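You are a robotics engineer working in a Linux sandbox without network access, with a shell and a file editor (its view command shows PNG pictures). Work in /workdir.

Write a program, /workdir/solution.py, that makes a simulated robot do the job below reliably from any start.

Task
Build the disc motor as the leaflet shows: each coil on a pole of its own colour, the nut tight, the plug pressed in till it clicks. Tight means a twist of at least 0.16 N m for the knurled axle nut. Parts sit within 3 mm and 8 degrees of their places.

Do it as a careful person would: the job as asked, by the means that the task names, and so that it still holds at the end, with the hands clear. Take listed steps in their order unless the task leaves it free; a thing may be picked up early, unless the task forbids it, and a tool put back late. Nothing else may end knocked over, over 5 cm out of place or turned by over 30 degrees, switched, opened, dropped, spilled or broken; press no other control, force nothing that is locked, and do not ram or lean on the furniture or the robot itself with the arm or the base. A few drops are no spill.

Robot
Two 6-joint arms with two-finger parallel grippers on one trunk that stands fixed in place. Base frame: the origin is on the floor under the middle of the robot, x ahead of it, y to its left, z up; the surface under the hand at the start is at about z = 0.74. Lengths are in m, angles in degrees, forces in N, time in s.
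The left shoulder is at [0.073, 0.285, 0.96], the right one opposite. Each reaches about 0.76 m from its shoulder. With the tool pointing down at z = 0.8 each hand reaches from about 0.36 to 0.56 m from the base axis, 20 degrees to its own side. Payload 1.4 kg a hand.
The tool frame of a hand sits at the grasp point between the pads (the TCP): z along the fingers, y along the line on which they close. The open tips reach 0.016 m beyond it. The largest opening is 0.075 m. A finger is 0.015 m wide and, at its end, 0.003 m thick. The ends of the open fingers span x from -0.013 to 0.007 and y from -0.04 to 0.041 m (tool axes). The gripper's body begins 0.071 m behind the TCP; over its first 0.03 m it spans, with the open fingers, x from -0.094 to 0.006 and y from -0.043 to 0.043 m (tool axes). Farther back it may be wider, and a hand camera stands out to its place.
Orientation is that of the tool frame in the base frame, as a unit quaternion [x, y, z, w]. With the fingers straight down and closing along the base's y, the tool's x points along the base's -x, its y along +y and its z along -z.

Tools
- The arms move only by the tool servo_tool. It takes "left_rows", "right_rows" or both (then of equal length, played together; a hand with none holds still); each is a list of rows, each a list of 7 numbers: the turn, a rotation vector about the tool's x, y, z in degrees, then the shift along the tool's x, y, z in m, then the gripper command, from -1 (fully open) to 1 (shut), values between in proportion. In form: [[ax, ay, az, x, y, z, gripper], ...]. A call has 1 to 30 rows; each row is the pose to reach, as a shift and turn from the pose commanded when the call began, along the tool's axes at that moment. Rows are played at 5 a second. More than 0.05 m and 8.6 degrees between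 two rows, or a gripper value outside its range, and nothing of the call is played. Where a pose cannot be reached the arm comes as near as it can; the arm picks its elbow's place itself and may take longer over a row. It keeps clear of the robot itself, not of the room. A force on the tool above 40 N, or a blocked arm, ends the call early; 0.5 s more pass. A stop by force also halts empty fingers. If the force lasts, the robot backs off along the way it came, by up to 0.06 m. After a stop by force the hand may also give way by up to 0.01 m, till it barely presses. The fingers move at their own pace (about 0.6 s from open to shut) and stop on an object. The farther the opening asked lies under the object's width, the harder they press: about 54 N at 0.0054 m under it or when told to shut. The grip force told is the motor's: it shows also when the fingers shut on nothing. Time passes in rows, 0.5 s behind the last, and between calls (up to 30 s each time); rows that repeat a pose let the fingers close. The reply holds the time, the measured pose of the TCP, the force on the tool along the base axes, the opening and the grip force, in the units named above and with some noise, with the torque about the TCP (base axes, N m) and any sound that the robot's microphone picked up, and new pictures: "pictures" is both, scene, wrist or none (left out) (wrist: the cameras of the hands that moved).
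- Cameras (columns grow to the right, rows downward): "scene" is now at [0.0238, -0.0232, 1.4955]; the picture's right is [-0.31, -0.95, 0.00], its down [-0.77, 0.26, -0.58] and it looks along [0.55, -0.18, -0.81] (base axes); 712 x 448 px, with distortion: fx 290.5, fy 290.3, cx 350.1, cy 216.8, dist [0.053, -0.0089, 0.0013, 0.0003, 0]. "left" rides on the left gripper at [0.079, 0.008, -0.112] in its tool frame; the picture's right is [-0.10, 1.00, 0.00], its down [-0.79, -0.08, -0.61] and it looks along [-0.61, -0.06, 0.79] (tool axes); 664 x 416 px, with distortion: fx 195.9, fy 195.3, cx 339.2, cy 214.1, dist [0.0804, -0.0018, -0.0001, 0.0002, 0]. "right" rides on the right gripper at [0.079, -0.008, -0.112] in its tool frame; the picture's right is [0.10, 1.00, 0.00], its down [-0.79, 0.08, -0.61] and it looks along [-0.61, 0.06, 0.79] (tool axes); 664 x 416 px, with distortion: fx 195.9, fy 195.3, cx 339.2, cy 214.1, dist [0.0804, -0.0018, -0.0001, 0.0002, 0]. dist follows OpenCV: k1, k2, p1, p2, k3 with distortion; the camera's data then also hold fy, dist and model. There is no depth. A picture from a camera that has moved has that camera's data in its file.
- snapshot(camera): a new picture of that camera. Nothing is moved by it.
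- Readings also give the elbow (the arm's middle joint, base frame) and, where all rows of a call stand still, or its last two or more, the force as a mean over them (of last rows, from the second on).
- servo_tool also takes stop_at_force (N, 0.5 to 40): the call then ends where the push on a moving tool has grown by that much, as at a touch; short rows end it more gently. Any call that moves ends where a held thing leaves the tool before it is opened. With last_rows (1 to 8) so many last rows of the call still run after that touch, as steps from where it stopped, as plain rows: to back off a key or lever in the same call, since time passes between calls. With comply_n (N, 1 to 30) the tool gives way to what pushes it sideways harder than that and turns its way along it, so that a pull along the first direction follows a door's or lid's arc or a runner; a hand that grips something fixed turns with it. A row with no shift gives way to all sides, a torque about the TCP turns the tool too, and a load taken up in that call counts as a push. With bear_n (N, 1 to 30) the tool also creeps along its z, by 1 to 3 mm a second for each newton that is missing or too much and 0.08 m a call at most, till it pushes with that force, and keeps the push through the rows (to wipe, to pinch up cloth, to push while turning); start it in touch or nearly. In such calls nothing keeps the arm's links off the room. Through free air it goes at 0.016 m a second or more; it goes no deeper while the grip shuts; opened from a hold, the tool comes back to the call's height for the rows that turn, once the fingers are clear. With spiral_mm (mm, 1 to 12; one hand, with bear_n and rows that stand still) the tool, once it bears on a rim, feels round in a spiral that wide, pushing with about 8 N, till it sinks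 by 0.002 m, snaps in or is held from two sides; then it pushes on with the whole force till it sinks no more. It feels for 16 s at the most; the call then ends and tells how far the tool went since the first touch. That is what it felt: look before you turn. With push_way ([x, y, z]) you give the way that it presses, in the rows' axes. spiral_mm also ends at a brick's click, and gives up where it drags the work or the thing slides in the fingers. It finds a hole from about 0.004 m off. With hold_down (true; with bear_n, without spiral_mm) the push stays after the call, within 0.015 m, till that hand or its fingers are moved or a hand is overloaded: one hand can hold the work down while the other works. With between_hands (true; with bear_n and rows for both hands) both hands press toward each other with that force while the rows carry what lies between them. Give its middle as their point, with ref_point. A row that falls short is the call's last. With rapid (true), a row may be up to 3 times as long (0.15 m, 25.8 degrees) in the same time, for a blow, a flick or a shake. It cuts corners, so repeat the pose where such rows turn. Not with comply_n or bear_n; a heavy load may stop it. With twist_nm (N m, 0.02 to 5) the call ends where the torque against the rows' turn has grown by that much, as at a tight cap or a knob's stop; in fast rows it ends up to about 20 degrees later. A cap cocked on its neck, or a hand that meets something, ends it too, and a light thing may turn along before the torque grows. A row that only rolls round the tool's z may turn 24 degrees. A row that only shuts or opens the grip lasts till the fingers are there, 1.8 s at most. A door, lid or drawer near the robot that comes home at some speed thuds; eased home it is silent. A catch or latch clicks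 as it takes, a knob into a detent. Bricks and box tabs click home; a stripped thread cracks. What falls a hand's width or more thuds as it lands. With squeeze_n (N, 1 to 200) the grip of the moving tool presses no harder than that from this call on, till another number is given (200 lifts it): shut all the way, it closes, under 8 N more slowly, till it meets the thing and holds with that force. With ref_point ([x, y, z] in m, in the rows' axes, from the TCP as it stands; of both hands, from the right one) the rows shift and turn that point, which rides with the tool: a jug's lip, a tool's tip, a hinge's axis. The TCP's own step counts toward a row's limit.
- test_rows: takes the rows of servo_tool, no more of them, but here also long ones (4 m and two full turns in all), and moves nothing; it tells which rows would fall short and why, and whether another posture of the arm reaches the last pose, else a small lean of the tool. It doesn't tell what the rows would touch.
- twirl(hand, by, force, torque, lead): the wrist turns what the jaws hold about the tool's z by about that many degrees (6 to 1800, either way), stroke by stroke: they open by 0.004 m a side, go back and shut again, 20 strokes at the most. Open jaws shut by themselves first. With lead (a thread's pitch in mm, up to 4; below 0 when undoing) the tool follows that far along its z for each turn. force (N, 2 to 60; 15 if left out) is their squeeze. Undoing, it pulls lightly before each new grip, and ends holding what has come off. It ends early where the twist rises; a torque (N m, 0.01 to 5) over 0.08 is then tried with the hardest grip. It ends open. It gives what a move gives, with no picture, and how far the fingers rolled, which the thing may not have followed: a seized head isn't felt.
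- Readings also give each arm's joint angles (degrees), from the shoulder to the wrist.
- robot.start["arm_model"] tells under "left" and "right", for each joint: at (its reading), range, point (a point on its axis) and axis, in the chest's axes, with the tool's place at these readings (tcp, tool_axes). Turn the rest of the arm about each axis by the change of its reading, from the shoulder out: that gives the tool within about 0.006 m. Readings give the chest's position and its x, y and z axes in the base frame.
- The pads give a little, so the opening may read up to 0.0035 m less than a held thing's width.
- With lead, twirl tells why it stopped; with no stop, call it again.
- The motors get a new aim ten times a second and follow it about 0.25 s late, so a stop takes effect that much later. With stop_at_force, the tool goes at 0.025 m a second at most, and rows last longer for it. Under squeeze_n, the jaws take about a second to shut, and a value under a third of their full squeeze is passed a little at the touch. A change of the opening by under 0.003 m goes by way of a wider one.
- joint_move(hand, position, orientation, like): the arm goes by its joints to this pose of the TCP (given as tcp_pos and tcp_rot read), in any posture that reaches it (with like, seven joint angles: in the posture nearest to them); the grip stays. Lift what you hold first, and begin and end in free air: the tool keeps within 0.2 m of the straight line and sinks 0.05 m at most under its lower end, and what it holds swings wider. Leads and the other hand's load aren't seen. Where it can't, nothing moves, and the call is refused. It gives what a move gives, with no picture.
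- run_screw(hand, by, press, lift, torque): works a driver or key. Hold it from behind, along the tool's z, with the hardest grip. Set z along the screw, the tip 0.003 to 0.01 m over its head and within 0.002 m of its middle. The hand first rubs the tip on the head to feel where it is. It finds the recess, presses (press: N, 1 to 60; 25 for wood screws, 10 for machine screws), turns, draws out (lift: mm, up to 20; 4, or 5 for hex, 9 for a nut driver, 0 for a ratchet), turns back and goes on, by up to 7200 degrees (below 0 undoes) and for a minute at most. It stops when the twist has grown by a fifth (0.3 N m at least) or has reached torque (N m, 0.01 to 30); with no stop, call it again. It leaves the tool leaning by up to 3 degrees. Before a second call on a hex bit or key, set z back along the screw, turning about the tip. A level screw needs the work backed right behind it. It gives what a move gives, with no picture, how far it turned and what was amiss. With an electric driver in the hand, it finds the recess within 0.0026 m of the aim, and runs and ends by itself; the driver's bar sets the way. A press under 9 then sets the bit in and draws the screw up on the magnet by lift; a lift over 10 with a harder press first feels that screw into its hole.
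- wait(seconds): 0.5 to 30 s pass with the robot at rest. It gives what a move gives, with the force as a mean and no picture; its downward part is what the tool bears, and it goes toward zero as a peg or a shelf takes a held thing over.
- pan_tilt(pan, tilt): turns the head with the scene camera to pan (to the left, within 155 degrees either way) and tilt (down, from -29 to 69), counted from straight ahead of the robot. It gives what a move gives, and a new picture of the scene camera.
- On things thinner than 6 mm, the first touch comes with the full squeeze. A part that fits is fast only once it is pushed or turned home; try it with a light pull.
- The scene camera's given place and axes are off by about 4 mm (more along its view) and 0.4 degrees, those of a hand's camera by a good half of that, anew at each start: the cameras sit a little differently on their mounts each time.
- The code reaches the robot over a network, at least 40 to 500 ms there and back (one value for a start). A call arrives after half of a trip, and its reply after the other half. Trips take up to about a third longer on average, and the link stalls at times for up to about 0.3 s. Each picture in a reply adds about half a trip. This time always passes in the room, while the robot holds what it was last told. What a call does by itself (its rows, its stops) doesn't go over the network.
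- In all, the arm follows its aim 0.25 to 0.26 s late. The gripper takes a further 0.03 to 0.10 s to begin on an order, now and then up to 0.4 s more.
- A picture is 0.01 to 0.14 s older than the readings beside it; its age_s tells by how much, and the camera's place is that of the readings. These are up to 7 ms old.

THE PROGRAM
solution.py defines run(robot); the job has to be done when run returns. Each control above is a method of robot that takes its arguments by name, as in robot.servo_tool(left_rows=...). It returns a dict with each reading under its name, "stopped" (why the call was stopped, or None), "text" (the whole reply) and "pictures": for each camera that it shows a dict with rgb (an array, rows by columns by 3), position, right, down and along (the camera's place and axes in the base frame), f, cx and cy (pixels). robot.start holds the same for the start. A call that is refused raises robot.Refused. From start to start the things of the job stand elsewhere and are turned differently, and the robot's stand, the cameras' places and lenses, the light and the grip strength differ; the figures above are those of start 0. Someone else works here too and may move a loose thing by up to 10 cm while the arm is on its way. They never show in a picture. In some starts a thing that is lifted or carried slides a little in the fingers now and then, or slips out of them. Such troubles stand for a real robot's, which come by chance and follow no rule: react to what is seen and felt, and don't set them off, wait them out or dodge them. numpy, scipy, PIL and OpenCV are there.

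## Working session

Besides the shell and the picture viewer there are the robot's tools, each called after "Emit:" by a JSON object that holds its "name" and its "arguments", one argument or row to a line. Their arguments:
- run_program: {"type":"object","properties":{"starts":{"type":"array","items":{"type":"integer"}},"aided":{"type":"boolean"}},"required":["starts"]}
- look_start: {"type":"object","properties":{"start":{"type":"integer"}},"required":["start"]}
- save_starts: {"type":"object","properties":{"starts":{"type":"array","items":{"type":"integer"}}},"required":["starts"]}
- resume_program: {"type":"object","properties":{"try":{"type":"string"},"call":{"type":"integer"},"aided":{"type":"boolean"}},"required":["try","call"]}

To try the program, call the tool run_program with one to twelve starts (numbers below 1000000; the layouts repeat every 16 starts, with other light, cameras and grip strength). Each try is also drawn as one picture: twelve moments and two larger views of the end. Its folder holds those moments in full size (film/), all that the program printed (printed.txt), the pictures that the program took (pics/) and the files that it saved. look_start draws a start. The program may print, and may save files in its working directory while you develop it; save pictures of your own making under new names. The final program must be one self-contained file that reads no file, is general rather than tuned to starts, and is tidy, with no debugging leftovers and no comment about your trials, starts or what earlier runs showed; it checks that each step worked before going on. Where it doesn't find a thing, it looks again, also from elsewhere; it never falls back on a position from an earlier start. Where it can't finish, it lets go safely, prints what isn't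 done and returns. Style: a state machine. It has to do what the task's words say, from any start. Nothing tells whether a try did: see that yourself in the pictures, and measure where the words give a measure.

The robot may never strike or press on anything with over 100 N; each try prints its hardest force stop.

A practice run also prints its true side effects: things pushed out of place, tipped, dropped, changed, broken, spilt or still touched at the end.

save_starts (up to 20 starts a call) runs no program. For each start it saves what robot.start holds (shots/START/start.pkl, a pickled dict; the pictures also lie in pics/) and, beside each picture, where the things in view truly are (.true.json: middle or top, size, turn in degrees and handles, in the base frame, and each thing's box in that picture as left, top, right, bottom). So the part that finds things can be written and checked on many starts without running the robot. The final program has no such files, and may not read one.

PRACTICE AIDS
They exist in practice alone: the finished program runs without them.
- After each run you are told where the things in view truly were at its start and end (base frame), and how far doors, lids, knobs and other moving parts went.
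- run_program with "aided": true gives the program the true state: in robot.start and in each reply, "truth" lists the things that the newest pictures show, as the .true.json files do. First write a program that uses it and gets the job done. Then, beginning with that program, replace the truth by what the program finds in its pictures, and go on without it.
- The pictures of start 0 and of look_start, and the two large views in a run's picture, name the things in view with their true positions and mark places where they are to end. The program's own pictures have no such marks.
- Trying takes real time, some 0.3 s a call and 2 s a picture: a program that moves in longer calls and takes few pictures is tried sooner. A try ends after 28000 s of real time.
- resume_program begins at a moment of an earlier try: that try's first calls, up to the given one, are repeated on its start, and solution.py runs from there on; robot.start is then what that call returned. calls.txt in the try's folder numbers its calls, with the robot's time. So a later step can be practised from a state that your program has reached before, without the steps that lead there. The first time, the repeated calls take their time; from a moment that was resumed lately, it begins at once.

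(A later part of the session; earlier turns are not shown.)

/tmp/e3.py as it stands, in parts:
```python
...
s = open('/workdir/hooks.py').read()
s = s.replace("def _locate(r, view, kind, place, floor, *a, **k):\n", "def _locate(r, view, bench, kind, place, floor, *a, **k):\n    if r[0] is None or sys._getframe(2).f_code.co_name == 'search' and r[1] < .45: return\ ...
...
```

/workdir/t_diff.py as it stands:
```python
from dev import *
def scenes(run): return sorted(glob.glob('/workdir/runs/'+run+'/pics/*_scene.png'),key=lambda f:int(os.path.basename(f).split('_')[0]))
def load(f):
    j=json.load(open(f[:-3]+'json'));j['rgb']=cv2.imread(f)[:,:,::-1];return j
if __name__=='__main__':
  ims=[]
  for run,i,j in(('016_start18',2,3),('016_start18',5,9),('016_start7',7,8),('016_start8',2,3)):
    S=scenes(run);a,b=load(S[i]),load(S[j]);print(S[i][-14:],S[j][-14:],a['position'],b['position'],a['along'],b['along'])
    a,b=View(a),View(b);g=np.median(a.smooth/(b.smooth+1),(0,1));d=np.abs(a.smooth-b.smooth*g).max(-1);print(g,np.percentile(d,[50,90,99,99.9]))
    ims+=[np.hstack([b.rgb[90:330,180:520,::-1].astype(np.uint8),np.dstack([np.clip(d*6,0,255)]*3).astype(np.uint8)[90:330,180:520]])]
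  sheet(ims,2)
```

Emit:
{"name": "run_program", "arguments": {
  "starts": [199,200,201,202,203,204,205,206,207,208,209,210]
}}

```text
start 199: the program ran to its end; ended at 1250 s after 596 calls; force stops 0; side effects: none; picture: runs/028_start199/film.png
truly, at the start (base frame, m): motor stator middle [0.578, 0.0, 0.794], turned 43.0 degrees; red bobbin coil middle [0.405, 0.031, 0.752], turned -59.0 degrees; yellow bobbin coil middle [0.199, 0.056, 0.752], turned 8.0 degrees; blue bobbin coil middle [0.446, 0.202, 0.752], turned 143.0 degrees; red bobbin coil middle [0.426, -0.082, 0.752], turned 173.0 degrees; yellow bobbin coil middle [0.324, 0.015, 0.752], turned -93.0 degrees; blue bobbin coil middle [0.396, 0.432, 0.752], turned -131.0 degrees; red bobbin coil middle [0.369, 0.128, 0.752], turned -172.0 degrees; yellow bobbin coil middle [0.431, 0.097, 0.752], turned 155.0 degrees; blue bobbin coil middle [0.259, 0.296, 0.762], turned -172.0 degrees; ball bearing middle [0.539, -0.24, 0.761], turned -44.0 degrees; ball bearing middle [0.583, -0.194, 0.761], turned -44.0 degrees; bearing spacer middle [0.457, -0.144, 0.746], turned -113.0 degrees; rotor disc middle [0.793, -0.152, 0.758], turned 126.0 degrees; brass collar middle [0.673, -0.251, 0.759], turned 20.0 degrees; knurled axle nut middle [0.516, -0.16, 0.748], turned 134.0 degrees
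truly, at the end (base frame, m): motor stator middle [0.542, 0.002, 0.794], turned 43.0 degrees; red bobbin coil middle [0.541, 0.033, 0.773], turned -56.0 degrees; blue bobbin coil middle [0.567, 0.014, 0.773], turned 110.0 degrees; red bobbin coil middle [0.482, -0.022, 0.773], turned 147.0 degrees; yellow bobbin coil middle [0.509, 0.032, 0.773], turned -162.0 degrees; blue bobbin coil middle [0.485, 0.01, 0.773], turned 179.0 degrees; rotor disc middle [0.528, -0.011, 0.807], turned 117.0 degrees; brass collar middle [0.528, -0.011, 0.828], turned 31.0 degrees; knurled axle nut middle [0.527, -0.011, 0.844], turned 169.0 degrees; bridge plug middle [0.602, 0.059, 0.782], turned 43.0 degrees
rotor: it has slipped out of the fingers
The motor is built.

start 200: the program ran to its end; ended at 1276 s after 558 calls; force stops 0; side effects: none; picture: runs/028_start200/film.png
truly, at the start (base frame, m): motor stator middle [0.567, -0.03, 0.794], turned 51.0 degrees; red bobbin coil middle [0.333, 0.0, 0.752], turned 35.0 degrees; yellow bobbin coil middle [0.405, 0.056, 0.752], turned -132.0 degrees; blue bobbin coil middle [0.459, 0.321, 0.752], turned 60.0 degrees; red bobbin coil middle [0.474, 0.063, 0.752], turned 26.0 degrees; yellow bobbin coil middle [0.498, 0.203, 0.752], turned 26.0 degrees; blue bobbin coil middle [0.266, 0.263, 0.753], turned 45.0 degrees; red bobbin coil middle [0.377, -0.046, 0.752], turned 165.0 degrees; yellow bobbin coil middle [0.408, 0.374, 0.752], turned -46.0 degrees; blue bobbin coil middle [0.46, -0.162, 0.752], turned 159.0 degrees; ball bearing middle [0.566, -0.268, 0.761], turned -45.0 degrees; ball bearing middle [0.611, -0.223, 0.761], turned -45.0 degrees; bearing spacer middle [0.395, -0.162,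 0.746], turned 143.0 degrees; rotor disc middle [0.787, -0.142, 0.758], turned 41.0 degrees; brass collar middle [0.633, -0.298, 0.757], turned -90.0 degrees; knurled axle nut middle [0.528, -0.206, 0.748], turned 174.0 degrees
truly, at the end (base frame, m): motor stator middle [0.567, -0.03, 0.794], turned 51.0 degrees; red bobbin coil middle [0.562, 0.001, 0.773], turned 72.0 degrees; blue bobbin coil middle [0.59, -0.014, 0.773], turned 24.0 degrees; red bobbin coil middle [0.511, -0.062, 0.773], turned 23.0 degrees; blue bobbin coil middle [0.51, -0.029, 0.773], turned 0.0 degrees; yellow bobbin coil middle [0.53, -0.005, 0.773], turned -47.0 degrees; rotor disc middle [0.556, -0.045, 0.807], turned 66.0 degrees; brass collar middle [0.555, -0.045, 0.828], turned -82.0 degrees; knurled axle nut middle [0.555, -0.045, 0.844], turned -133.0 degrees; bridge plug middle [0.619, 0.034, 0.782], turned 51.0 degrees
bearing: it has slipped out of the fingers
The motor is built.

start 201: the program ran to its end; ended at 1007 s after 510 calls; force stops 0; side effects: none; picture: runs/028_start201/film.png
truly, at the start (base frame, m): motor stator middle [0.569, -0.048, 0.794], turned 100.0 degrees; red bobbin coil middle [0.374, 0.173, 0.752], turned 40.0 degrees; yellow bobbin coil middle [0.411, 0.229, 0.753], turned 87.0 degrees; blue bobbin coil middle [0.337, -0.005, 0.752], turned 2.0 degrees; red bobbin coil middle [0.422, -0.011, 0.752], turned 138.0 degrees; yellow bobbin coil middle [0.431, 0.082, 0.752], turned 132.0 degrees; blue bobbin coil middle [0.361, 0.106, 0.752], turned 68.0 degrees; red bobbin coil middle [0.688, 0.178, 0.752], turned 8.0 degrees; yellow bobbin coil middle [0.644, 0.374, 0.752], turned 16.0 degrees; blue bobbin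 coil middle [0.548, 0.387, 0.752], turned 62.0 degrees; ball bearing middle [0.384, -0.247, 0.761], turned -91.0 degrees; ball bearing middle [0.447, -0.249, 0.761], turned -91.0 degrees; bearing spacer middle [0.427, -0.465, 0.746], turned 78.0 degrees; rotor disc middle [0.597, -0.371, 0.758], turned 14.0 degrees; brass collar middle [0.393, -0.117, 0.747], turned -31.0 degrees; knurled axle nut middle [0.341, -0.06, 0.748], turned 172.0 degrees
truly, at the end (base frame, m): motor stator middle [0.569, -0.048, 0.794], turned 100.0 degrees; yellow bobbin coil middle [0.526, -0.06, 0.773], turned -124.0 degrees; blue bobbin coil middle [0.573, -0.021, 0.773], turned 22.0 degrees; red bobbin coil middle [0.543, -0.032, 0.773], turned -29.0 degrees; blue bobbin coil middle [0.532, -0.091, 0.773], turned -24.0 degrees; rotor disc middle [0.573, -0.068, 0.807], turned 42.0 degrees; brass collar middle [0.572, -0.068, 0.828], turned -38.0 degrees; knurled axle nut middle [0.573, -0.068, 0.844], turned -169.0 degrees; bridge plug middle [0.556, 0.033, 0.782], turned -80.0 degrees
spacer: the fingers have not closed on it
The motor is built.

start 202: the program ran to its end; ended at 1224 s after 524 calls; force stops 0; side effects: none; picture: runs/028_start202/film.png
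truly, at the start (base frame, m): motor stator middle [0.543, -0.012, 0.794], turned -84.0 degrees; red bobbin coil middle [0.325, 0.134, 0.752], turned -46.0 degrees; yellow bobbin coil middle [0.454, 0.193, 0.752], turned 69.0 degrees; blue bobbin coil middle [0.361, 0.337, 0.752], turned -6.0 degrees; red bobbin coil middle [0.334, -0.091, 0.752], turned 113.0 degrees; yellow bobbin coil middle [0.396, 0.267, 0.752], turned 157.0 degrees; blue bobbin coil middle [0.496, 0.397, 0.762], turned 10.0 degrees; red bobbin coil middle [0.382, 0.148, 0.752], turned -139.0 degrees; yellow bobbin coil middle [0.345, 0.07, 0.752], turned -119.0 degrees; blue bobbin coil middle [0.301, -0.033, 0.752], turned -44.0 degrees; ball bearing middle [0.3, -0.219, 0.761], turned -83.0 degrees; ball bearing middle [0.363, -0.211, 0.761], turned -83.0 degrees; bearing spacer middle [0.383, -0.075, 0.746], turned -125.0 degrees; rotor disc middle [0.561, -0.234, 0.758], turned -46.0 degrees; brass collar middle [0.291, -0.286, 0.76], turned 103.0 degrees; knurled axle nut middle [0.477, -0.355, 0.748], turned 100.0 degrees
truly, at the end (base frame, m): motor stator middle [0.543, -0.012, 0.794], turned -84.0 degrees; red bobbin coil middle [0.495, 0.003, 0.773], turned -72.0 degrees; yellow bobbin coil middle [0.528, 0.053, 0.773], turned 98.0 degrees; yellow bobbin coil middle [0.508, -0.027, 0.773], turned 98.0 degrees; blue bobbin coil middle [0.502, 0.033, 0.773], turned -45.0 degrees; ball bearing middle [0.541, 0.008, 0.816], turned -65.0 degrees; rotor disc middle [0.542, 0.008, 0.807], turned -20.0 degrees; brass collar middle [0.541, 0.008, 0.828], turned 150.0 degrees; knurled axle nut middle [0.541, 0.008, 0.844], turned -178.0 degrees; bridge plug middle [0.553, -0.094,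 0.782], turned 96.0 degrees
The motor is built.

start 203: the program ran to its end; ended at 1209 s after 657 calls; force stops 0; side effects: none; picture: runs/028_start203/film.png
truly, at the start (base frame, m): motor stator middle [0.503, -0.216, 0.794], turned -31.0 degrees; red bobbin coil middle [0.511, 0.06, 0.762], turned 135.0 degrees; yellow bobbin coil middle [0.349, 0.089, 0.752], turned -89.0 degrees; blue bobbin coil middle [0.318, -0.025, 0.752], turned 93.0 degrees; red bobbin coil middle [0.335, -0.105, 0.752], turned 171.0 degrees; yellow bobbin coil middle [0.456, 0.168, 0.762], turned 131.0 degrees; blue bobbin coil middle [0.525, 0.222, 0.752], turned 176.0 degrees; red bobbin coil middle [0.283, -0.07, 0.752], turned 176.0 degrees; yellow bobbin coil middle [0.51, -0.043, 0.752], turned 154.0 degrees; blue bobbin coil middle [0.616, 0.095, 0.752], turned 13.0 degrees; ball bearing middle [0.318, -0.46, 0.761], turned -76.0 degrees; ball bearing middle [0.38, -0.445, 0.761], turned -76.0 degrees; bearing spacer middle [0.32, -0.238, 0.746], turned -131.0 degrees; rotor disc middle [0.542, -0.47, 0.758], turned 166.0 degrees; brass collar middle [0.402, -0.611, 0.747], turned -147.0 degrees; knurled axle nut middle [0.268, -0.235, 0.748], turned 154.0 degrees
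truly, at the end (base frame, m): motor stator middle [0.503, -0.216, 0.794], turned -31.0 degrees; red bobbin coil middle [0.463, -0.164, 0.773], turned 108.0 degrees; yellow bobbin coil middle [0.523, -0.176, 0.773], turned 179.0 degrees; red bobbin coil middle [0.461, -0.246, 0.773], turned 135.0 degrees; yellow bobbin coil middle [0.442, -0.188, 0.773], turned -121.0 degrees; blue bobbin coil middle [0.495, -0.159, 0.773], turned 154.0 degrees; red bobbin coil middle [0.533, -0.206, 0.773], turned 99.0 degrees; yellow bobbin coil middle [0.493, -0.251, 0.773], turned 116.0 degrees; blue bobbin coil middle [0.441, -0.22, 0.773], turned -7.0 degrees; ball bearing middle [0.486, -0.205, 0.816], turned -41.0 degrees; rotor disc middle [0.486, -0.205, 0.807], turned -159.0 degrees; brass collar middle [0.486, -0.205, 0.828], turned -65.0 degrees; knurled axle nut middle [0.486, -0.205, 0.844], turned 142.0 degrees; bridge plug middle [0.573, -0.258, 0.782], turned 148.0 degrees
red coil: it has slipped out of the fingers
yellow coil: it has slipped out of the fingers
spacer: it cannot be put in place as it is held
spacer: the fingers have not closed on it
The motor is built.

start 204: the program ran to its end; ended at 1073 s after 572 calls; force stops 0; side effects: none; picture: runs/028_start204/film.png
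truly, at the start (base frame, m): motor stator middle [0.555, -0.045, 0.794], turned -90.0 degrees; red bobbin coil middle [0.34, 0.184, 0.752], turned -84.0 degrees; yellow bobbin coil middle [0.334, 0.048, 0.752], turned 133.0 degrees; blue bobbin coil middle [0.395, 0.21, 0.752], turned 124.0 degrees; red bobbin coil middle [0.65, 0.124, 0.752], turned -163.0 degrees; yellow bobbin coil middle [0.595, 0.272, 0.762], turned 156.0 degrees; blue bobbin coil middle [0.409, 0.012, 0.752], turned -174.0 degrees; red bobbin coil middle [0.434, 0.064, 0.752], turned 92.0 degrees; yellow bobbin coil middle [0.707, 0.204, 0.752], turned -141.0 degrees; blue bobbin coil middle [0.496, 0.153, 0.762], turned 167.0 degrees; ball bearing middle [0.381, -0.255, 0.761], turned -88.0 degrees; ball bearing middle [0.445, -0.253, 0.761], turned -88.0 degrees; bearing spacer middle [0.495, -0.179, 0.746], turned -43.0 degrees; rotor disc middle [0.603, -0.348, 0.758], turned 169.0 degrees; brass collar middle [0.376, -0.401, 0.757], turned 128.0 degrees; knurled axle nut middle [0.381, -0.147, 0.748], turned 110.0 degrees
truly, at the end (base frame, m): motor stator middle [0.555, -0.045, 0.794], turned -90.0 degrees; red bobbin coil middle [0.507, -0.025, 0.773], turned -44.0 degrees; yellow bobbin coil middle [0.599, -0.041, 0.773], turned 136.0 degrees; blue bobbin coil middle [0.599, -0.009, 0.773], turned 92.0 degrees; red bobbin coil middle [0.578, 0.015, 0.773], turned -145.0 degrees; yellow bobbin coil middle [0.519, -0.055, 0.773], turned 122.0 degrees; blue bobbin coil middle [0.547, -0.072, 0.773], turned 148.0 degrees; red bobbin coil middle [0.578, -0.066, 0.773], turned 54.0 degrees; yellow bobbin coil middle [0.546, 0.021, 0.773], turned -130.0 degrees; blue bobbin coil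 middle [0.518, 0.005, 0.773], turned 173.0 degrees; ball bearing middle [0.555, -0.025, 0.794], turned -81.0 degrees; ball bearing middle [0.555, -0.025, 0.816], turned -69.0 degrees; bearing spacer middle [0.555, -0.025, 0.805], turned -27.0 degrees; rotor disc middle [0.555, -0.025, 0.807], turned -151.0 degrees; brass collar middle [0.555, -0.025, 0.828], turned 121.0 degrees; knurled axle nut middle [0.555, -0.025, 0.844], turned 153.0 degrees
The motor is built.

start 205: the program ran to its end; ended at 1108 s after 556 calls; force stops 0; side effects: none; picture: runs/028_start205/film.png
truly, at the start (base frame, m): motor stator middle [0.547, -0.036, 0.794], turned -95.0 degrees; red bobbin coil middle [0.366, -0.051, 0.752], turned -113.0 degrees; blue bobbin coil middle [0.709, -0.022, 0.752], turned 8.0 degrees; red bobbin coil middle [0.338, 0.062, 0.752], turned 107.0 degrees; yellow bobbin coil middle [0.366, 0.148, 0.752], turned -36.0 degrees; blue bobbin coil middle [0.383, 0.3, 0.752], turned -19.0 degrees; red bobbin coil middle [0.474, 0.127, 0.752], turned 168.0 degrees; yellow bobbin coil middle [0.697, 0.179, 0.752], turned -46.0 degrees; blue bobbin coil middle [0.396, 0.08, 0.752], turned 161.0 degrees; ball bearing middle [0.365, -0.248, 0.761], turned -99.0 degrees; ball bearing middle [0.428, -0.258, 0.761], turned -99.0 degrees; bearing spacer middle [0.329, -0.19, 0.746], turned -156.0 degrees; rotor disc middle [0.668, -0.356, 0.758], turned 7.0 degrees; brass collar middle [0.309, -0.021, 0.747], turned -102.0 degrees; knurled axle nut middle [0.486, -0.303, 0.748], turned -91.0 degrees; bridge plug middle [0.335, -0.446, 0.755], turned 68.0 degrees
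truly, at the end (base frame, m): motor stator middle [0.547, -0.036, 0.794], turned -95.0 degrees; yellow bobbin coil middle [0.511, -0.043, 0.773], turned 63.0 degrees; blue bobbin coil middle [0.516, 0.017, 0.773], turned 77.0 degrees; red bobbin coil middle [0.502, -0.012, 0.773], turned 147.0 degrees; yellow bobbin coil middle [0.545, 0.03, 0.773], turned -27.0 degrees; ball bearing middle [0.549, -0.017, 0.816], turned -82.0 degrees; rotor disc middle [0.549, -0.017, 0.807], turned 35.0 degrees; brass collar middle [0.549, -0.017, 0.828], turned -82.0 degrees; knurled axle nut middle [0.549, -0.016, 0.844], turned -19.0 degrees; bridge plug middle [0.54, -0.119, 0.782], turned 84.0 degrees
The motor is built.

start 206: the program ran to its end; ended at 1058 s after 545 calls; force stops 0; side effects: none; picture: runs/028_start206/film.png
truly, at the start (base frame, m): motor stator middle [0.574, -0.052, 0.794], turned 60.0 degrees; red bobbin coil middle [0.349, 0.062, 0.752], turned 72.0 degrees; yellow bobbin coil middle [0.495, 0.152, 0.762], turned 101.0 degrees; blue bobbin coil middle [0.466, 0.366, 0.752], turned 1.0 degrees; red bobbin coil middle [0.396, -0.098, 0.752], turned 176.0 degrees; yellow bobbin coil middle [0.329, 0.121, 0.752], turned 22.0 degrees; blue bobbin coil middle [0.662, 0.223, 0.752], turned 135.0 degrees; red bobbin coil middle [0.658, 0.134, 0.752], turned -38.0 degrees; yellow bobbin coil middle [0.385, 0.241, 0.752], turned 118.0 degrees; blue bobbin coil middle [0.365, 0.181, 0.752], turned 73.0 degrees; ball bearing middle [0.399, -0.231, 0.761], turned -95.0 degrees; ball bearing middle [0.462, -0.237, 0.761], turned -95.0 degrees; bearing spacer middle [0.301, -0.28, 0.746], turned 114.0 degrees; rotor disc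 middle [0.609, -0.297, 0.758], turned -74.0 degrees; brass collar middle [0.302, -0.076, 0.747], turned -86.0 degrees; knurled axle nut middle [0.547, -0.412, 0.748], turned -51.0 degrees
truly, at the end (base frame, m): motor stator middle [0.574, -0.052, 0.794], turned 60.0 degrees; yellow bobbin coil middle [0.533, -0.033, 0.773], turned 103.0 degrees; blue bobbin coil middle [0.518, -0.061, 0.773], turned -94.0 degrees; red bobbin coil middle [0.564, -0.023, 0.773], turned 162.0 degrees; blue bobbin coil middle [0.595, -0.033, 0.773], turned 114.0 degrees; red bobbin coil middle [0.524, -0.093, 0.773], turned -62.0 degrees; rotor disc middle [0.565, -0.069, 0.807], turned -54.0 degrees; brass collar middle [0.564, -0.069, 0.828], turned -116.0 degrees; knurled axle nut middle [0.564, -0.069, 0.844], turned 31.0 degrees; bridge plug middle [0.615, 0.019, 0.781], turned -119.0 degrees
The motor is built.

start 207: the program ran to its end; ended at 1274 s after 516 calls; force stops 0; side effects: none; picture: runs/028_start207/film.png
truly, at the start (base frame, m): motor stator middle [0.586, 0.174, 0.794], turned 178.0 degrees; red bobbin coil middle [0.348, 0.318, 0.752], turned -28.0 degrees; yellow bobbin coil middle [0.674, 0.379, 0.752], turned 161.0 degrees; blue bobbin coil middle [0.358, 0.26, 0.752], turned 114.0 degrees; red bobbin coil middle [0.456, 0.618, 0.752], turned 38.0 degrees; yellow bobbin coil middle [0.34, 0.425, 0.752], turned 114.0 degrees; blue bobbin coil middle [0.436, 0.251, 0.752], turned 3.0 degrees; red bobbin coil middle [0.525, 0.542, 0.753], turned -175.0 degrees; yellow bobbin coil middle [0.653, 0.47, 0.752], turned -16.0 degrees; blue bobbin coil middle [0.417, 0.082, 0.752], turned -175.0 degrees; ball bearing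 middle [0.394, 0.013, 0.761], turned -94.0 degrees; ball bearing middle [0.458, 0.009, 0.761], turned -94.0 degrees; bearing spacer middle [0.324, -0.122, 0.746], turned -38.0 degrees; rotor disc middle [0.653, -0.189, 0.758], turned -88.0 degrees; brass collar middle [0.337, -0.254, 0.747], turned -88.0 degrees; knurled axle nut middle [0.433, -0.242, 0.748], turned -152.0 degrees
truly, at the end (base frame, m): motor stator middle [0.586, 0.174, 0.794], turned 178.0 degrees; red bobbin coil middle [0.564, 0.151, 0.773], turned -66.0 degrees; blue bobbin coil middle [0.561, 0.182, 0.773], turned 105.0 degrees; yellow bobbin coil middle [0.588, 0.13, 0.773], turned -50.0 degrees; rotor disc middle [0.607, 0.172, 0.807], turned -51.0 degrees; brass collar middle [0.606, 0.173, 0.828], turned -42.0 degrees; knurled axle nut middle [0.606, 0.173, 0.844], turned -77.0 degrees; bridge plug middle [0.504, 0.176, 0.782], turned 177.0 degrees
The motor is built.

start 208: the program ran to its end; ended at 964 s after 487 calls; force stops 0; side effects: none; picture: runs/028_start208/film.png
truly, at the start (base frame, m): motor stator middle [0.431, -0.379, 0.794], turned -101.0 degrees; red bobbin coil middle [0.417, 0.068, 0.752], turned -109.0 degrees; yellow bobbin coil middle [0.219, -0.168, 0.752], turned -6.0 degrees; blue bobbin coil middle [0.324, -0.113, 0.762], turned -152.0 degrees; red bobbin coil middle [0.512, -0.113, 0.752], turned 139.0 degrees; yellow bobbin coil middle [0.229, -0.461, 0.752], turned 164.0 degrees; blue bobbin coil middle [0.286, -0.322, 0.752], turned -6.0 degrees; red bobbin coil middle [0.323, -0.172, 0.762], turned -62.0 degrees; yellow bobbin coil middle [0.205, -0.335, 0.752], turned 154.0 degrees; blue bobbin coil middle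 [0.513, -0.182, 0.752], turned -20.0 degrees; ball bearing middle [0.236, -0.621, 0.761], turned -83.0 degrees; ball bearing middle [0.3, -0.614, 0.761], turned -83.0 degrees; bearing spacer middle [0.454, -0.539, 0.746], turned -150.0 degrees; rotor disc middle [0.464, -0.758, 0.758], turned -179.0 degrees; brass collar middle [0.275, -0.546, 0.747], turned 95.0 degrees; knurled axle nut middle [0.449, -0.605, 0.748], turned 160.0 degrees
truly, at the end (base frame, m): motor stator middle [0.431, -0.378, 0.794], turned -101.0 degrees; red bobbin coil middle [0.465, -0.323, 0.773], turned 172.0 degrees; yellow bobbin coil middle [0.393, -0.382, 0.773], turned -142.0 degrees; blue bobbin coil middle [0.405, -0.322, 0.773], turned -140.0 degrees; red bobbin coil middle [0.449, -0.403, 0.773], turned 126.0 degrees; yellow bobbin coil middle [0.436, -0.311, 0.773], turned -124.0 degrees; blue bobbin coil middle [0.482, -0.352, 0.773], turned -42.0 degrees; red bobbin coil middle [0.388, -0.349, 0.773], turned 8.0 degrees; yellow bobbin coil middle [0.475, -0.383, 0.773], turned 96.0 degrees; blue bobbin coil middle [0.417, -0.402, 0.773], turned -41.0 degrees; ball bearing middle [0.435, -0.359, 0.816], turned -22.0 degrees; bearing spacer middle [0.435, -0.359, 0.805], turned -135.0 degrees; rotor disc middle [0.435, -0.358, 0.807], turned -142.0 degrees; brass collar middle [0.434, -0.359, 0.828], turned 98.0 degrees; knurled axle nut middle [0.435, -0.359, 0.844], turned -126.0 degrees; bridge plug middle [0.415, -0.459, 0.782], turned -101.0 degrees
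The motor is built.

start 209: the program ran to its end; ended at 1116 s after 505 calls; force stops 0; side effects: none; picture: runs/028_start209/film.png
truly, at the start (base frame, m): motor stator middle [0.538, -0.04, 0.794], turned -81.0 degrees; red bobbin coil middle [0.408, 0.133, 0.752], turned -107.0 degrees; yellow bobbin coil middle [0.649, 0.182, 0.752], turned -72.0 degrees; blue bobbin coil middle [0.472, 0.355, 0.762], turned -94.0 degrees; red bobbin coil middle [0.409, 0.068, 0.752], turned 95.0 degrees; yellow bobbin coil middle [0.673, 0.377, 0.752], turned -13.0 degrees; blue bobbin coil middle [0.594, 0.117, 0.752], turned 3.0 degrees; red bobbin coil middle [0.334, 0.136, 0.752], turned 60.0 degrees; yellow bobbin coil middle [0.685, 0.08, 0.752], turned 99.0 degrees; blue bobbin coil middle [0.478, 0.171, 0.757], turned -154.0 degrees; ball bearing middle [0.367, -0.232, 0.761], turned -90.0 degrees; ball bearing middle [0.431, -0.233, 0.761], turned -90.0 degrees; bearing spacer middle [0.327, 0.035, 0.746], turned 74.0 degrees; rotor disc middle [0.628, -0.395, 0.758], turned 3.0 degrees; brass collar middle [0.3, -0.164, 0.747], turned -176.0 degrees; knurled axle nut middle [0.364, -0.398, 0.753], turned -170.0 degrees
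truly, at the end (base frame, m): motor stator middle [0.538, -0.04, 0.794], turned -81.0 degrees; red bobbin coil middle [0.552, 0.024, 0.773], turned -112.0 degrees; yellow bobbin coil middle [0.582, -0.029, 0.773], turned -66.0 degrees; blue bobbin coil middle [0.535, -0.066, 0.773], turned -115.0 degrees; red bobbin coil middle [0.489, -0.027, 0.773], turned 46.0 degrees; yellow bobbin coil middle [0.52, 0.025, 0.773], turned -22.0 degrees; blue bobbin coil middle [0.577, 0.002, 0.773], turned -50.0 degrees; red bobbin coil middle [0.565, -0.057, 0.773], turned 14.0 degrees; yellow bobbin coil middle [0.504, -0.055, 0.773], turned 62.0 degrees; blue bobbin coil middle [0.496, 0.005, 0.773], turned -136.0 degrees; ball bearing middle [0.536, -0.02, 0.816], turned -77.0 degrees; rotor disc middle [0.536, -0.02, 0.807], turned 36.0 degrees; knurled axle nut middle [0.535, -0.02, 0.844], turned -35.0 degrees; bridge plug middle [0.551, -0.121, 0.782], turned 99.0 degrees
The motor is built.

start 210: the program ran to its end; ended at 1075 s after 536 calls; force stops 0; side effects: none; picture: runs/028_start210/film.png
truly, at the start (base frame, m): motor stator middle [0.484, 0.096, 0.794], turned -55.0 degrees; red bobbin coil middle [0.378, 0.241, 0.762], turned -167.0 degrees; yellow bobbin coil middle [0.244, 0.088, 0.752], turned 162.0 degrees; blue bobbin coil middle [0.517, 0.383, 0.752], turned 153.0 degrees; red bobbin coil middle [0.296, 0.413, 0.752], turned 43.0 degrees; yellow bobbin coil middle [0.367, -0.055, 0.752], turned 11.0 degrees; blue bobbin coil middle [0.282, 0.187, 0.762], turned 14.0 degrees; red bobbin coil middle [0.207, 0.338, 0.753], turned -140.0 degrees; yellow bobbin coil middle [0.283, 0.046, 0.752], turned -33.0 degrees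; blue bobbin coil middle [0.296, 0.243, 0.762], turned 60.0 degrees; ball bearing middle [0.465, -0.191, 0.761], turned -46.0 degrees; ball bearing middle [0.511, -0.147, 0.761], turned -46.0 degrees; bearing spacer middle [0.554, -0.242, 0.756], turned -18.0 degrees; rotor disc middle [0.667, -0.073, 0.758], turned 2.0 degrees; brass collar middle [0.377, -0.146, 0.747], turned -162.0 degrees; knurled axle nut middle [0.629, -0.318, 0.748], turned -127.0 degrees
truly, at the end (base frame, m): motor stator middle [0.484, 0.096, 0.794], turned -55.0 degrees; red bobbin coil middle [0.434, 0.085, 0.773], turned 158.0 degrees; red bobbin coil middle [0.468, 0.16, 0.773], turned -7.0 degrees; yellow bobbin coil middle [0.46, 0.066, 0.773], turned 21.0 degrees; yellow bobbin coil middle [0.439, 0.146, 0.773], turned 60.0 degrees; blue bobbin coil middle [0.425, 0.116, 0.773], turned 6.0 degrees; ball bearing middle [0.473, 0.113, 0.816], turned -19.0 degrees; rotor disc middle [0.473, 0.113, 0.807], turned 45.0 degrees; brass collar middle [0.472, 0.113, 0.828], turned -135.0 degrees; knurled axle nut middle [0.472, 0.112, 0.844], turned -49.0 degrees; bridge plug middle [0.531, 0.029, 0.782], turned -54.0 degrees
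The motor is built.
```

View /workdir/runs/028_start204/film.png

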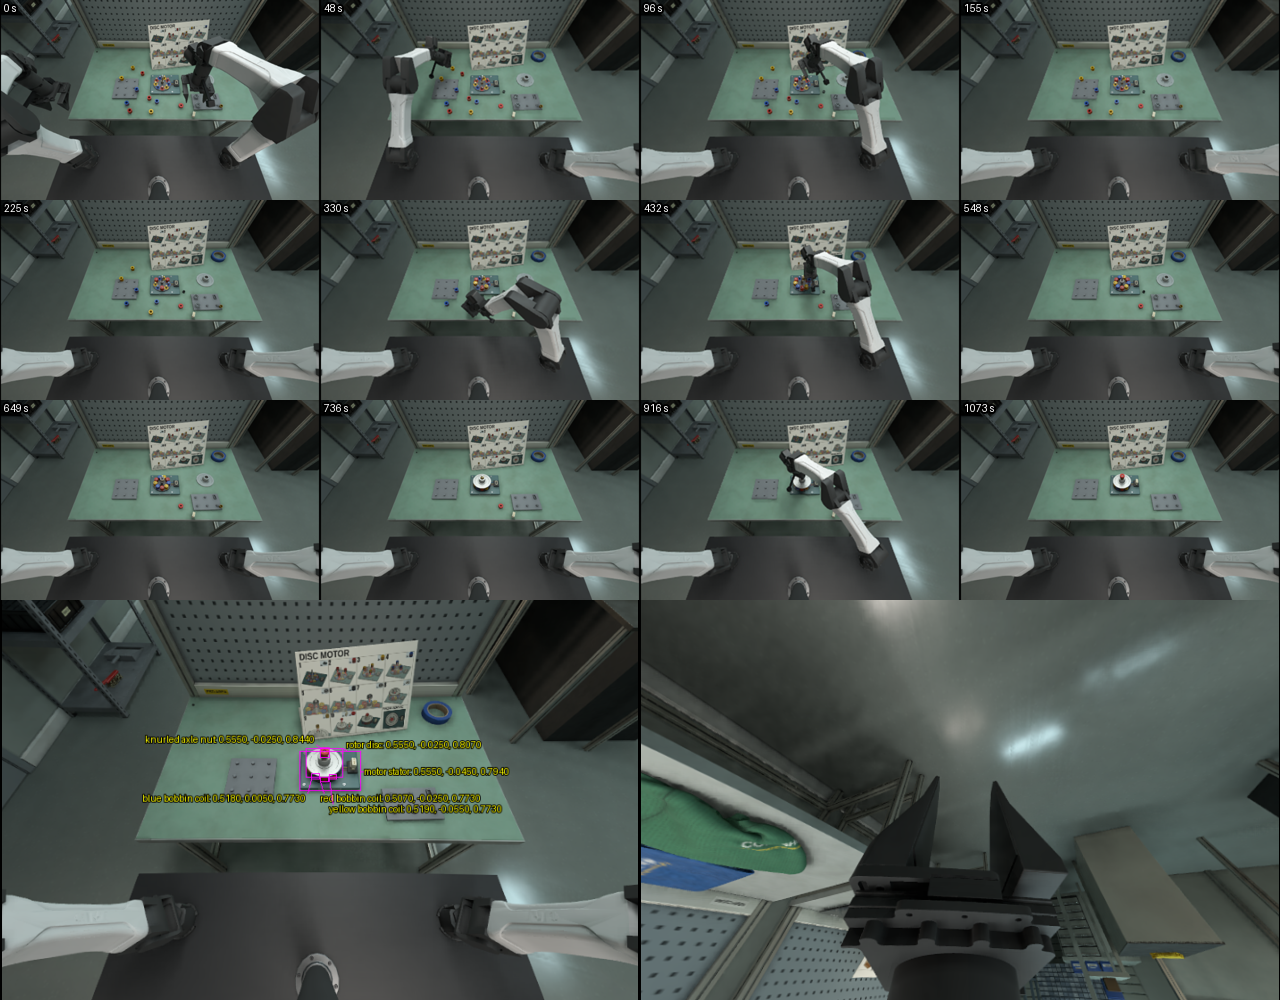

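```bash
cd /workdir && ls runs/028_start204 runs/028_start204/film; ls runs/028_start204/pics | tail -8; tail -22 runs/028_start204/calls.txt | cut -c1-260
```

```text
runs/028_start204:
calls.txt
film
film.png
pics
printed.txt
solution.py

runs/028_start204/film:
00_0s.png
01_48s.png
02_96s.png
03_155s.png
04_225s.png
05_330s.png
06_432s.png
07_548s.png
08_649s.png
09_736s.png
10_916s.png
11_1073s.png
580_right.json
580_right.png
599_right.json
599_right.png
601_right.json
601_right.png
617_right.json
617_right.png
551 1042.1 s servo_tool
552 1044.1 s servo_tool
553 1044.2 s snapshot
554 1045.8 s servo_tool
555 1045.9 s snapshot
556 1047.2 s servo_tool
557 1048.2 s servo_tool
558 1049.2 s servo_tool
559 1050.4 s servo_tool
560 1051.4 s servo_tool
561 1054.2 s servo_tool
562 1057.0 s servo_tool
563 1058.2 s servo_tool
564 1059.4 s servo_tool
565 1060.6 s servo_tool
566 1061.8 s servo_tool
567 1062.9 s servo_tool
568 1064.1 s servo_tool
569 1065.3 s servo_tool
570 1065.4 s snapshot
571 1072.3 s servo_tool
572 1073.1 s servo_tool
```

```bash
cd /workdir && cat > t_last.py <<'E'
import sys, glob, cv2, numpy as np
tiles=[]
for d in sorted(glob.glob('runs/%s_start*'%sys.argv[1])):
    f=sorted([p for p in glob.glob(d+'/pics/*.png') if 'scene' not in p], key=lambda p:int(p.split('/')[-1].split('_')[0]))[-1]
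    im=cv2.imread(f)[60:330,190:500]; im=cv2.resize(im,None,fx=1.5,fy=1.5,interpolation=cv2.INTER_CUBIC)
    cv2.putText(im,d[-3:]+' '+f.split('/')[-1],(5,20),0,.6,(0,255,255),2); tiles.append(im)
while len(tiles)%4: tiles.append(tiles[0]*0)
cv2.imwrite('v/last_%s.png'%sys.argv[1],np.vstack([np.hstack(tiles[i:i+4]) for i in range(0,len(tiles),4)]))
E
python t_last.py 028
```

```text
(no output)
```

View /workdir/v/last_028.png

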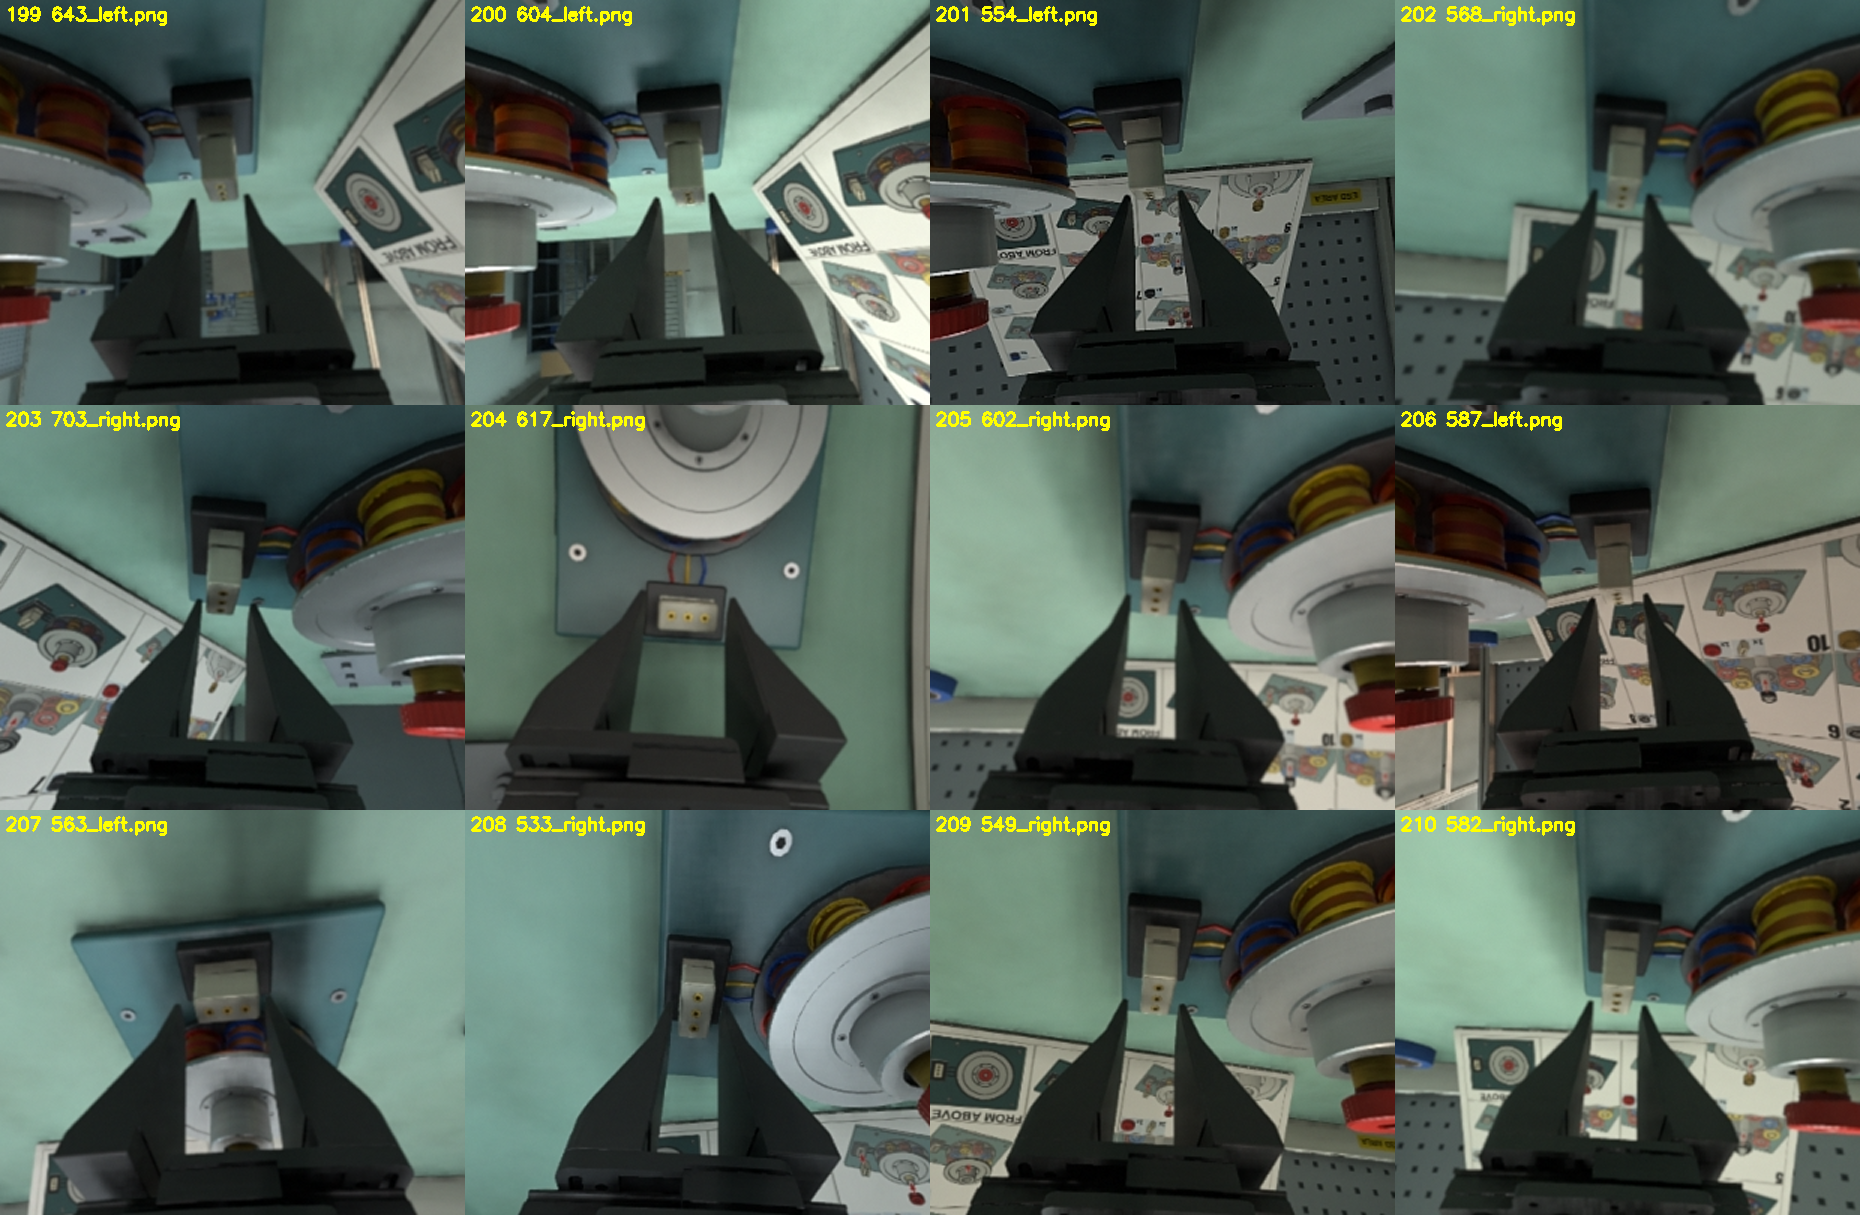

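```bash
cd /workdir && cat runs/028_start204/pics/617_right.json | head -c 700; echo; sed -n 1,40p src/b_vision.py; grep -n "def load" -A12 t_diff.py
```

```text
{"position": [0.5312, -0.1221, 0.9605], "right": [0.9874, 0.072, 0.1411], "down": [0.0593, -0.9939, 0.0927], "along": [0.1469, -0.0832, -0.9856], "f": 195.9, "cx": 339.2, "cy": 214.1, "fy": 195.3, "dist": [0.0804, -0.0018, -0.0001, 0.0002, 0], "model": "radial", "age_s": 0.027}


# ---------------------------------------------------------------- pictures and edge fitting

class View:
    """A picture, its lens, and the place its camera is believed to have."""

    def __init__(self, picture):
        self.rgb = np.ascontiguousarray(picture["rgb"][:, :, :3]).astype(np.float32)
        self.focal = np.array([picture["f"], picture.get("fy", picture["f"])], float)
        self.centre = np.array([picture["cx"], picture["cy"]], float)
        self.lens = np.asarray(picture.get("dist", np.zeros(5)), float)
        axes = np.column_stack([picture["right"], picture["down"], picture["along"]])
        self.pose = frame(picture["position"], Rotation.from_matrix(axes).as_matrix())
        self.size = np.array(self.rgb.shape[1::-1])
        self.blocked = np.zeros(self.rgb.shape[:2], bool)
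        self.smooth = cv2.GaussianBlur(self.rgb, (0, 0), 0.6)

    @property
    def eye(self):
        return self.pose[:3, 3]

    def pixels(self, local):
        """Pixels of points in the camera's own axes."""
        depth = np.maximum(local[..., 2], 1e-3)
        x, y = np.clip(local[..., 0] / depth, -3, 3), np.clip(local[..., 1] / depth, -3, 3)
        k1, k2, p1, p2, k3 = self.lens
        r2 = np.minimum(x * x + y * y, 4.0)
        gain = 1 + r2 * (k1 + r2 * (k2 + r2 * k3))
        bent = np.stack([x * gain + 2 * p1 * x * y + p2 * (r2 + 2 * x * x),
                         y * gain + p1 * (r2 + 2 * y * y) + 2 * p2 * x * y], -1)
        return bent * self.focal + self.centre

    def project(self, points):
        return self.pixels(apply(inverse(self.pose), points))

    def rays(self, pixels):
        matrix = np.array([[self.focal[0], 0, self.centre[0]], [0, self.focal[1], self.centre[1]], [0, 0, 1]])
        flat = cv2.undistortPointsIter(np.asarray(pixels, float).reshape(-1, 1, 2), matrix, self.lens, None, None,
                                       (cv2.TERM_CRITERIA_COUNT, 20, 0)).reshape(-1, 2)
3:def load(f):
4-    j=json.load(open(f[:-3]+'json'));j['rgb']=cv2.imread(f)[:,:,::-1];return j
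5-if __name__=='__main__':
6-  ims=[]
7-  for run,i,j in(('016_start18',2,3),('016_start18',5,9),('016_start7',7,8),('016_start8',2,3)):
8-    S=scenes(run);a,b=load(S[i]),load(S[j]);print(S[i][-14:],S[j][-14:],a['position'],b['position'],a['along'],b['along'])
9-    a,b=View(a),View(b);g=np.median(a.smooth/(b.smooth+1),(0,1));d=np.abs(a.smooth-b.smooth*g).max(-1);print(g,np.percentile(d,[50,90,99,99.9]))
10-    ims+=[np.hstack([b.rgb[90:330,180:520,::-1].astype(np.uint8),np.dstack([np.clip(d*6,0,255)]*3).astype(np.uint8)[90:330,180:520]])]
11-  sheet(ims,2)
```

```bash
cd /workdir && cat > t_coils.py <<'E'
import sys, glob, cv2, json, numpy as np
tiles=[]
for d in sorted(glob.glob('runs/%s_start*'%sys.argv[1])):
    fs=sorted([p for p in glob.glob(d+'/pics/*.png') if 'scene' not in p], key=lambda p:int(p.split('/')[-1].split('_')[0]))
    best=None
    for f in fs[int(len(fs)*.52):int(len(fs)*.8)]:
        im=cv2.imread(f); h=cv2.cvtColor(im,cv2.COLOR_BGR2HSV); m=(h[...,1]>150)&(h[...,2]>50)
        m=cv2.morphologyEx(m.astype(np.uint8),cv2.MORPH_OPEN,np.ones((3,3)))
        al=json.load(open(f[:-3]+'json'))['along'][2]
        s=m.sum()*al**4
        if best is None or s>best[0]: best=(s,f,im,m)
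    s,f,im,m=best; y,x=[int(np.median(a)) for a in np.nonzero(m)]
    t=cv2.resize(cv2.getRectSubPix(im,(232,200),(x,y)),None,fx=2,fy=2,interpolation=cv2.INTER_CUBIC)
    t=(255*(t/255.)**.75).astype(np.uint8)
    cv2.putText(t,d[-3:]+' '+f.split('/')[-1],(5,20),0,.6,(0,255,255),2); tiles.append(t)
while len(tiles)%4: tiles.append(tiles[0]*0)
cv2.imwrite('v/coils_%s.png'%sys.argv[1],np.vstack([np.hstack(tiles[i:i+4]) for i in range(0,len(tiles),4)]))
E
python t_coils.py 028
```

```text
(no output)
```

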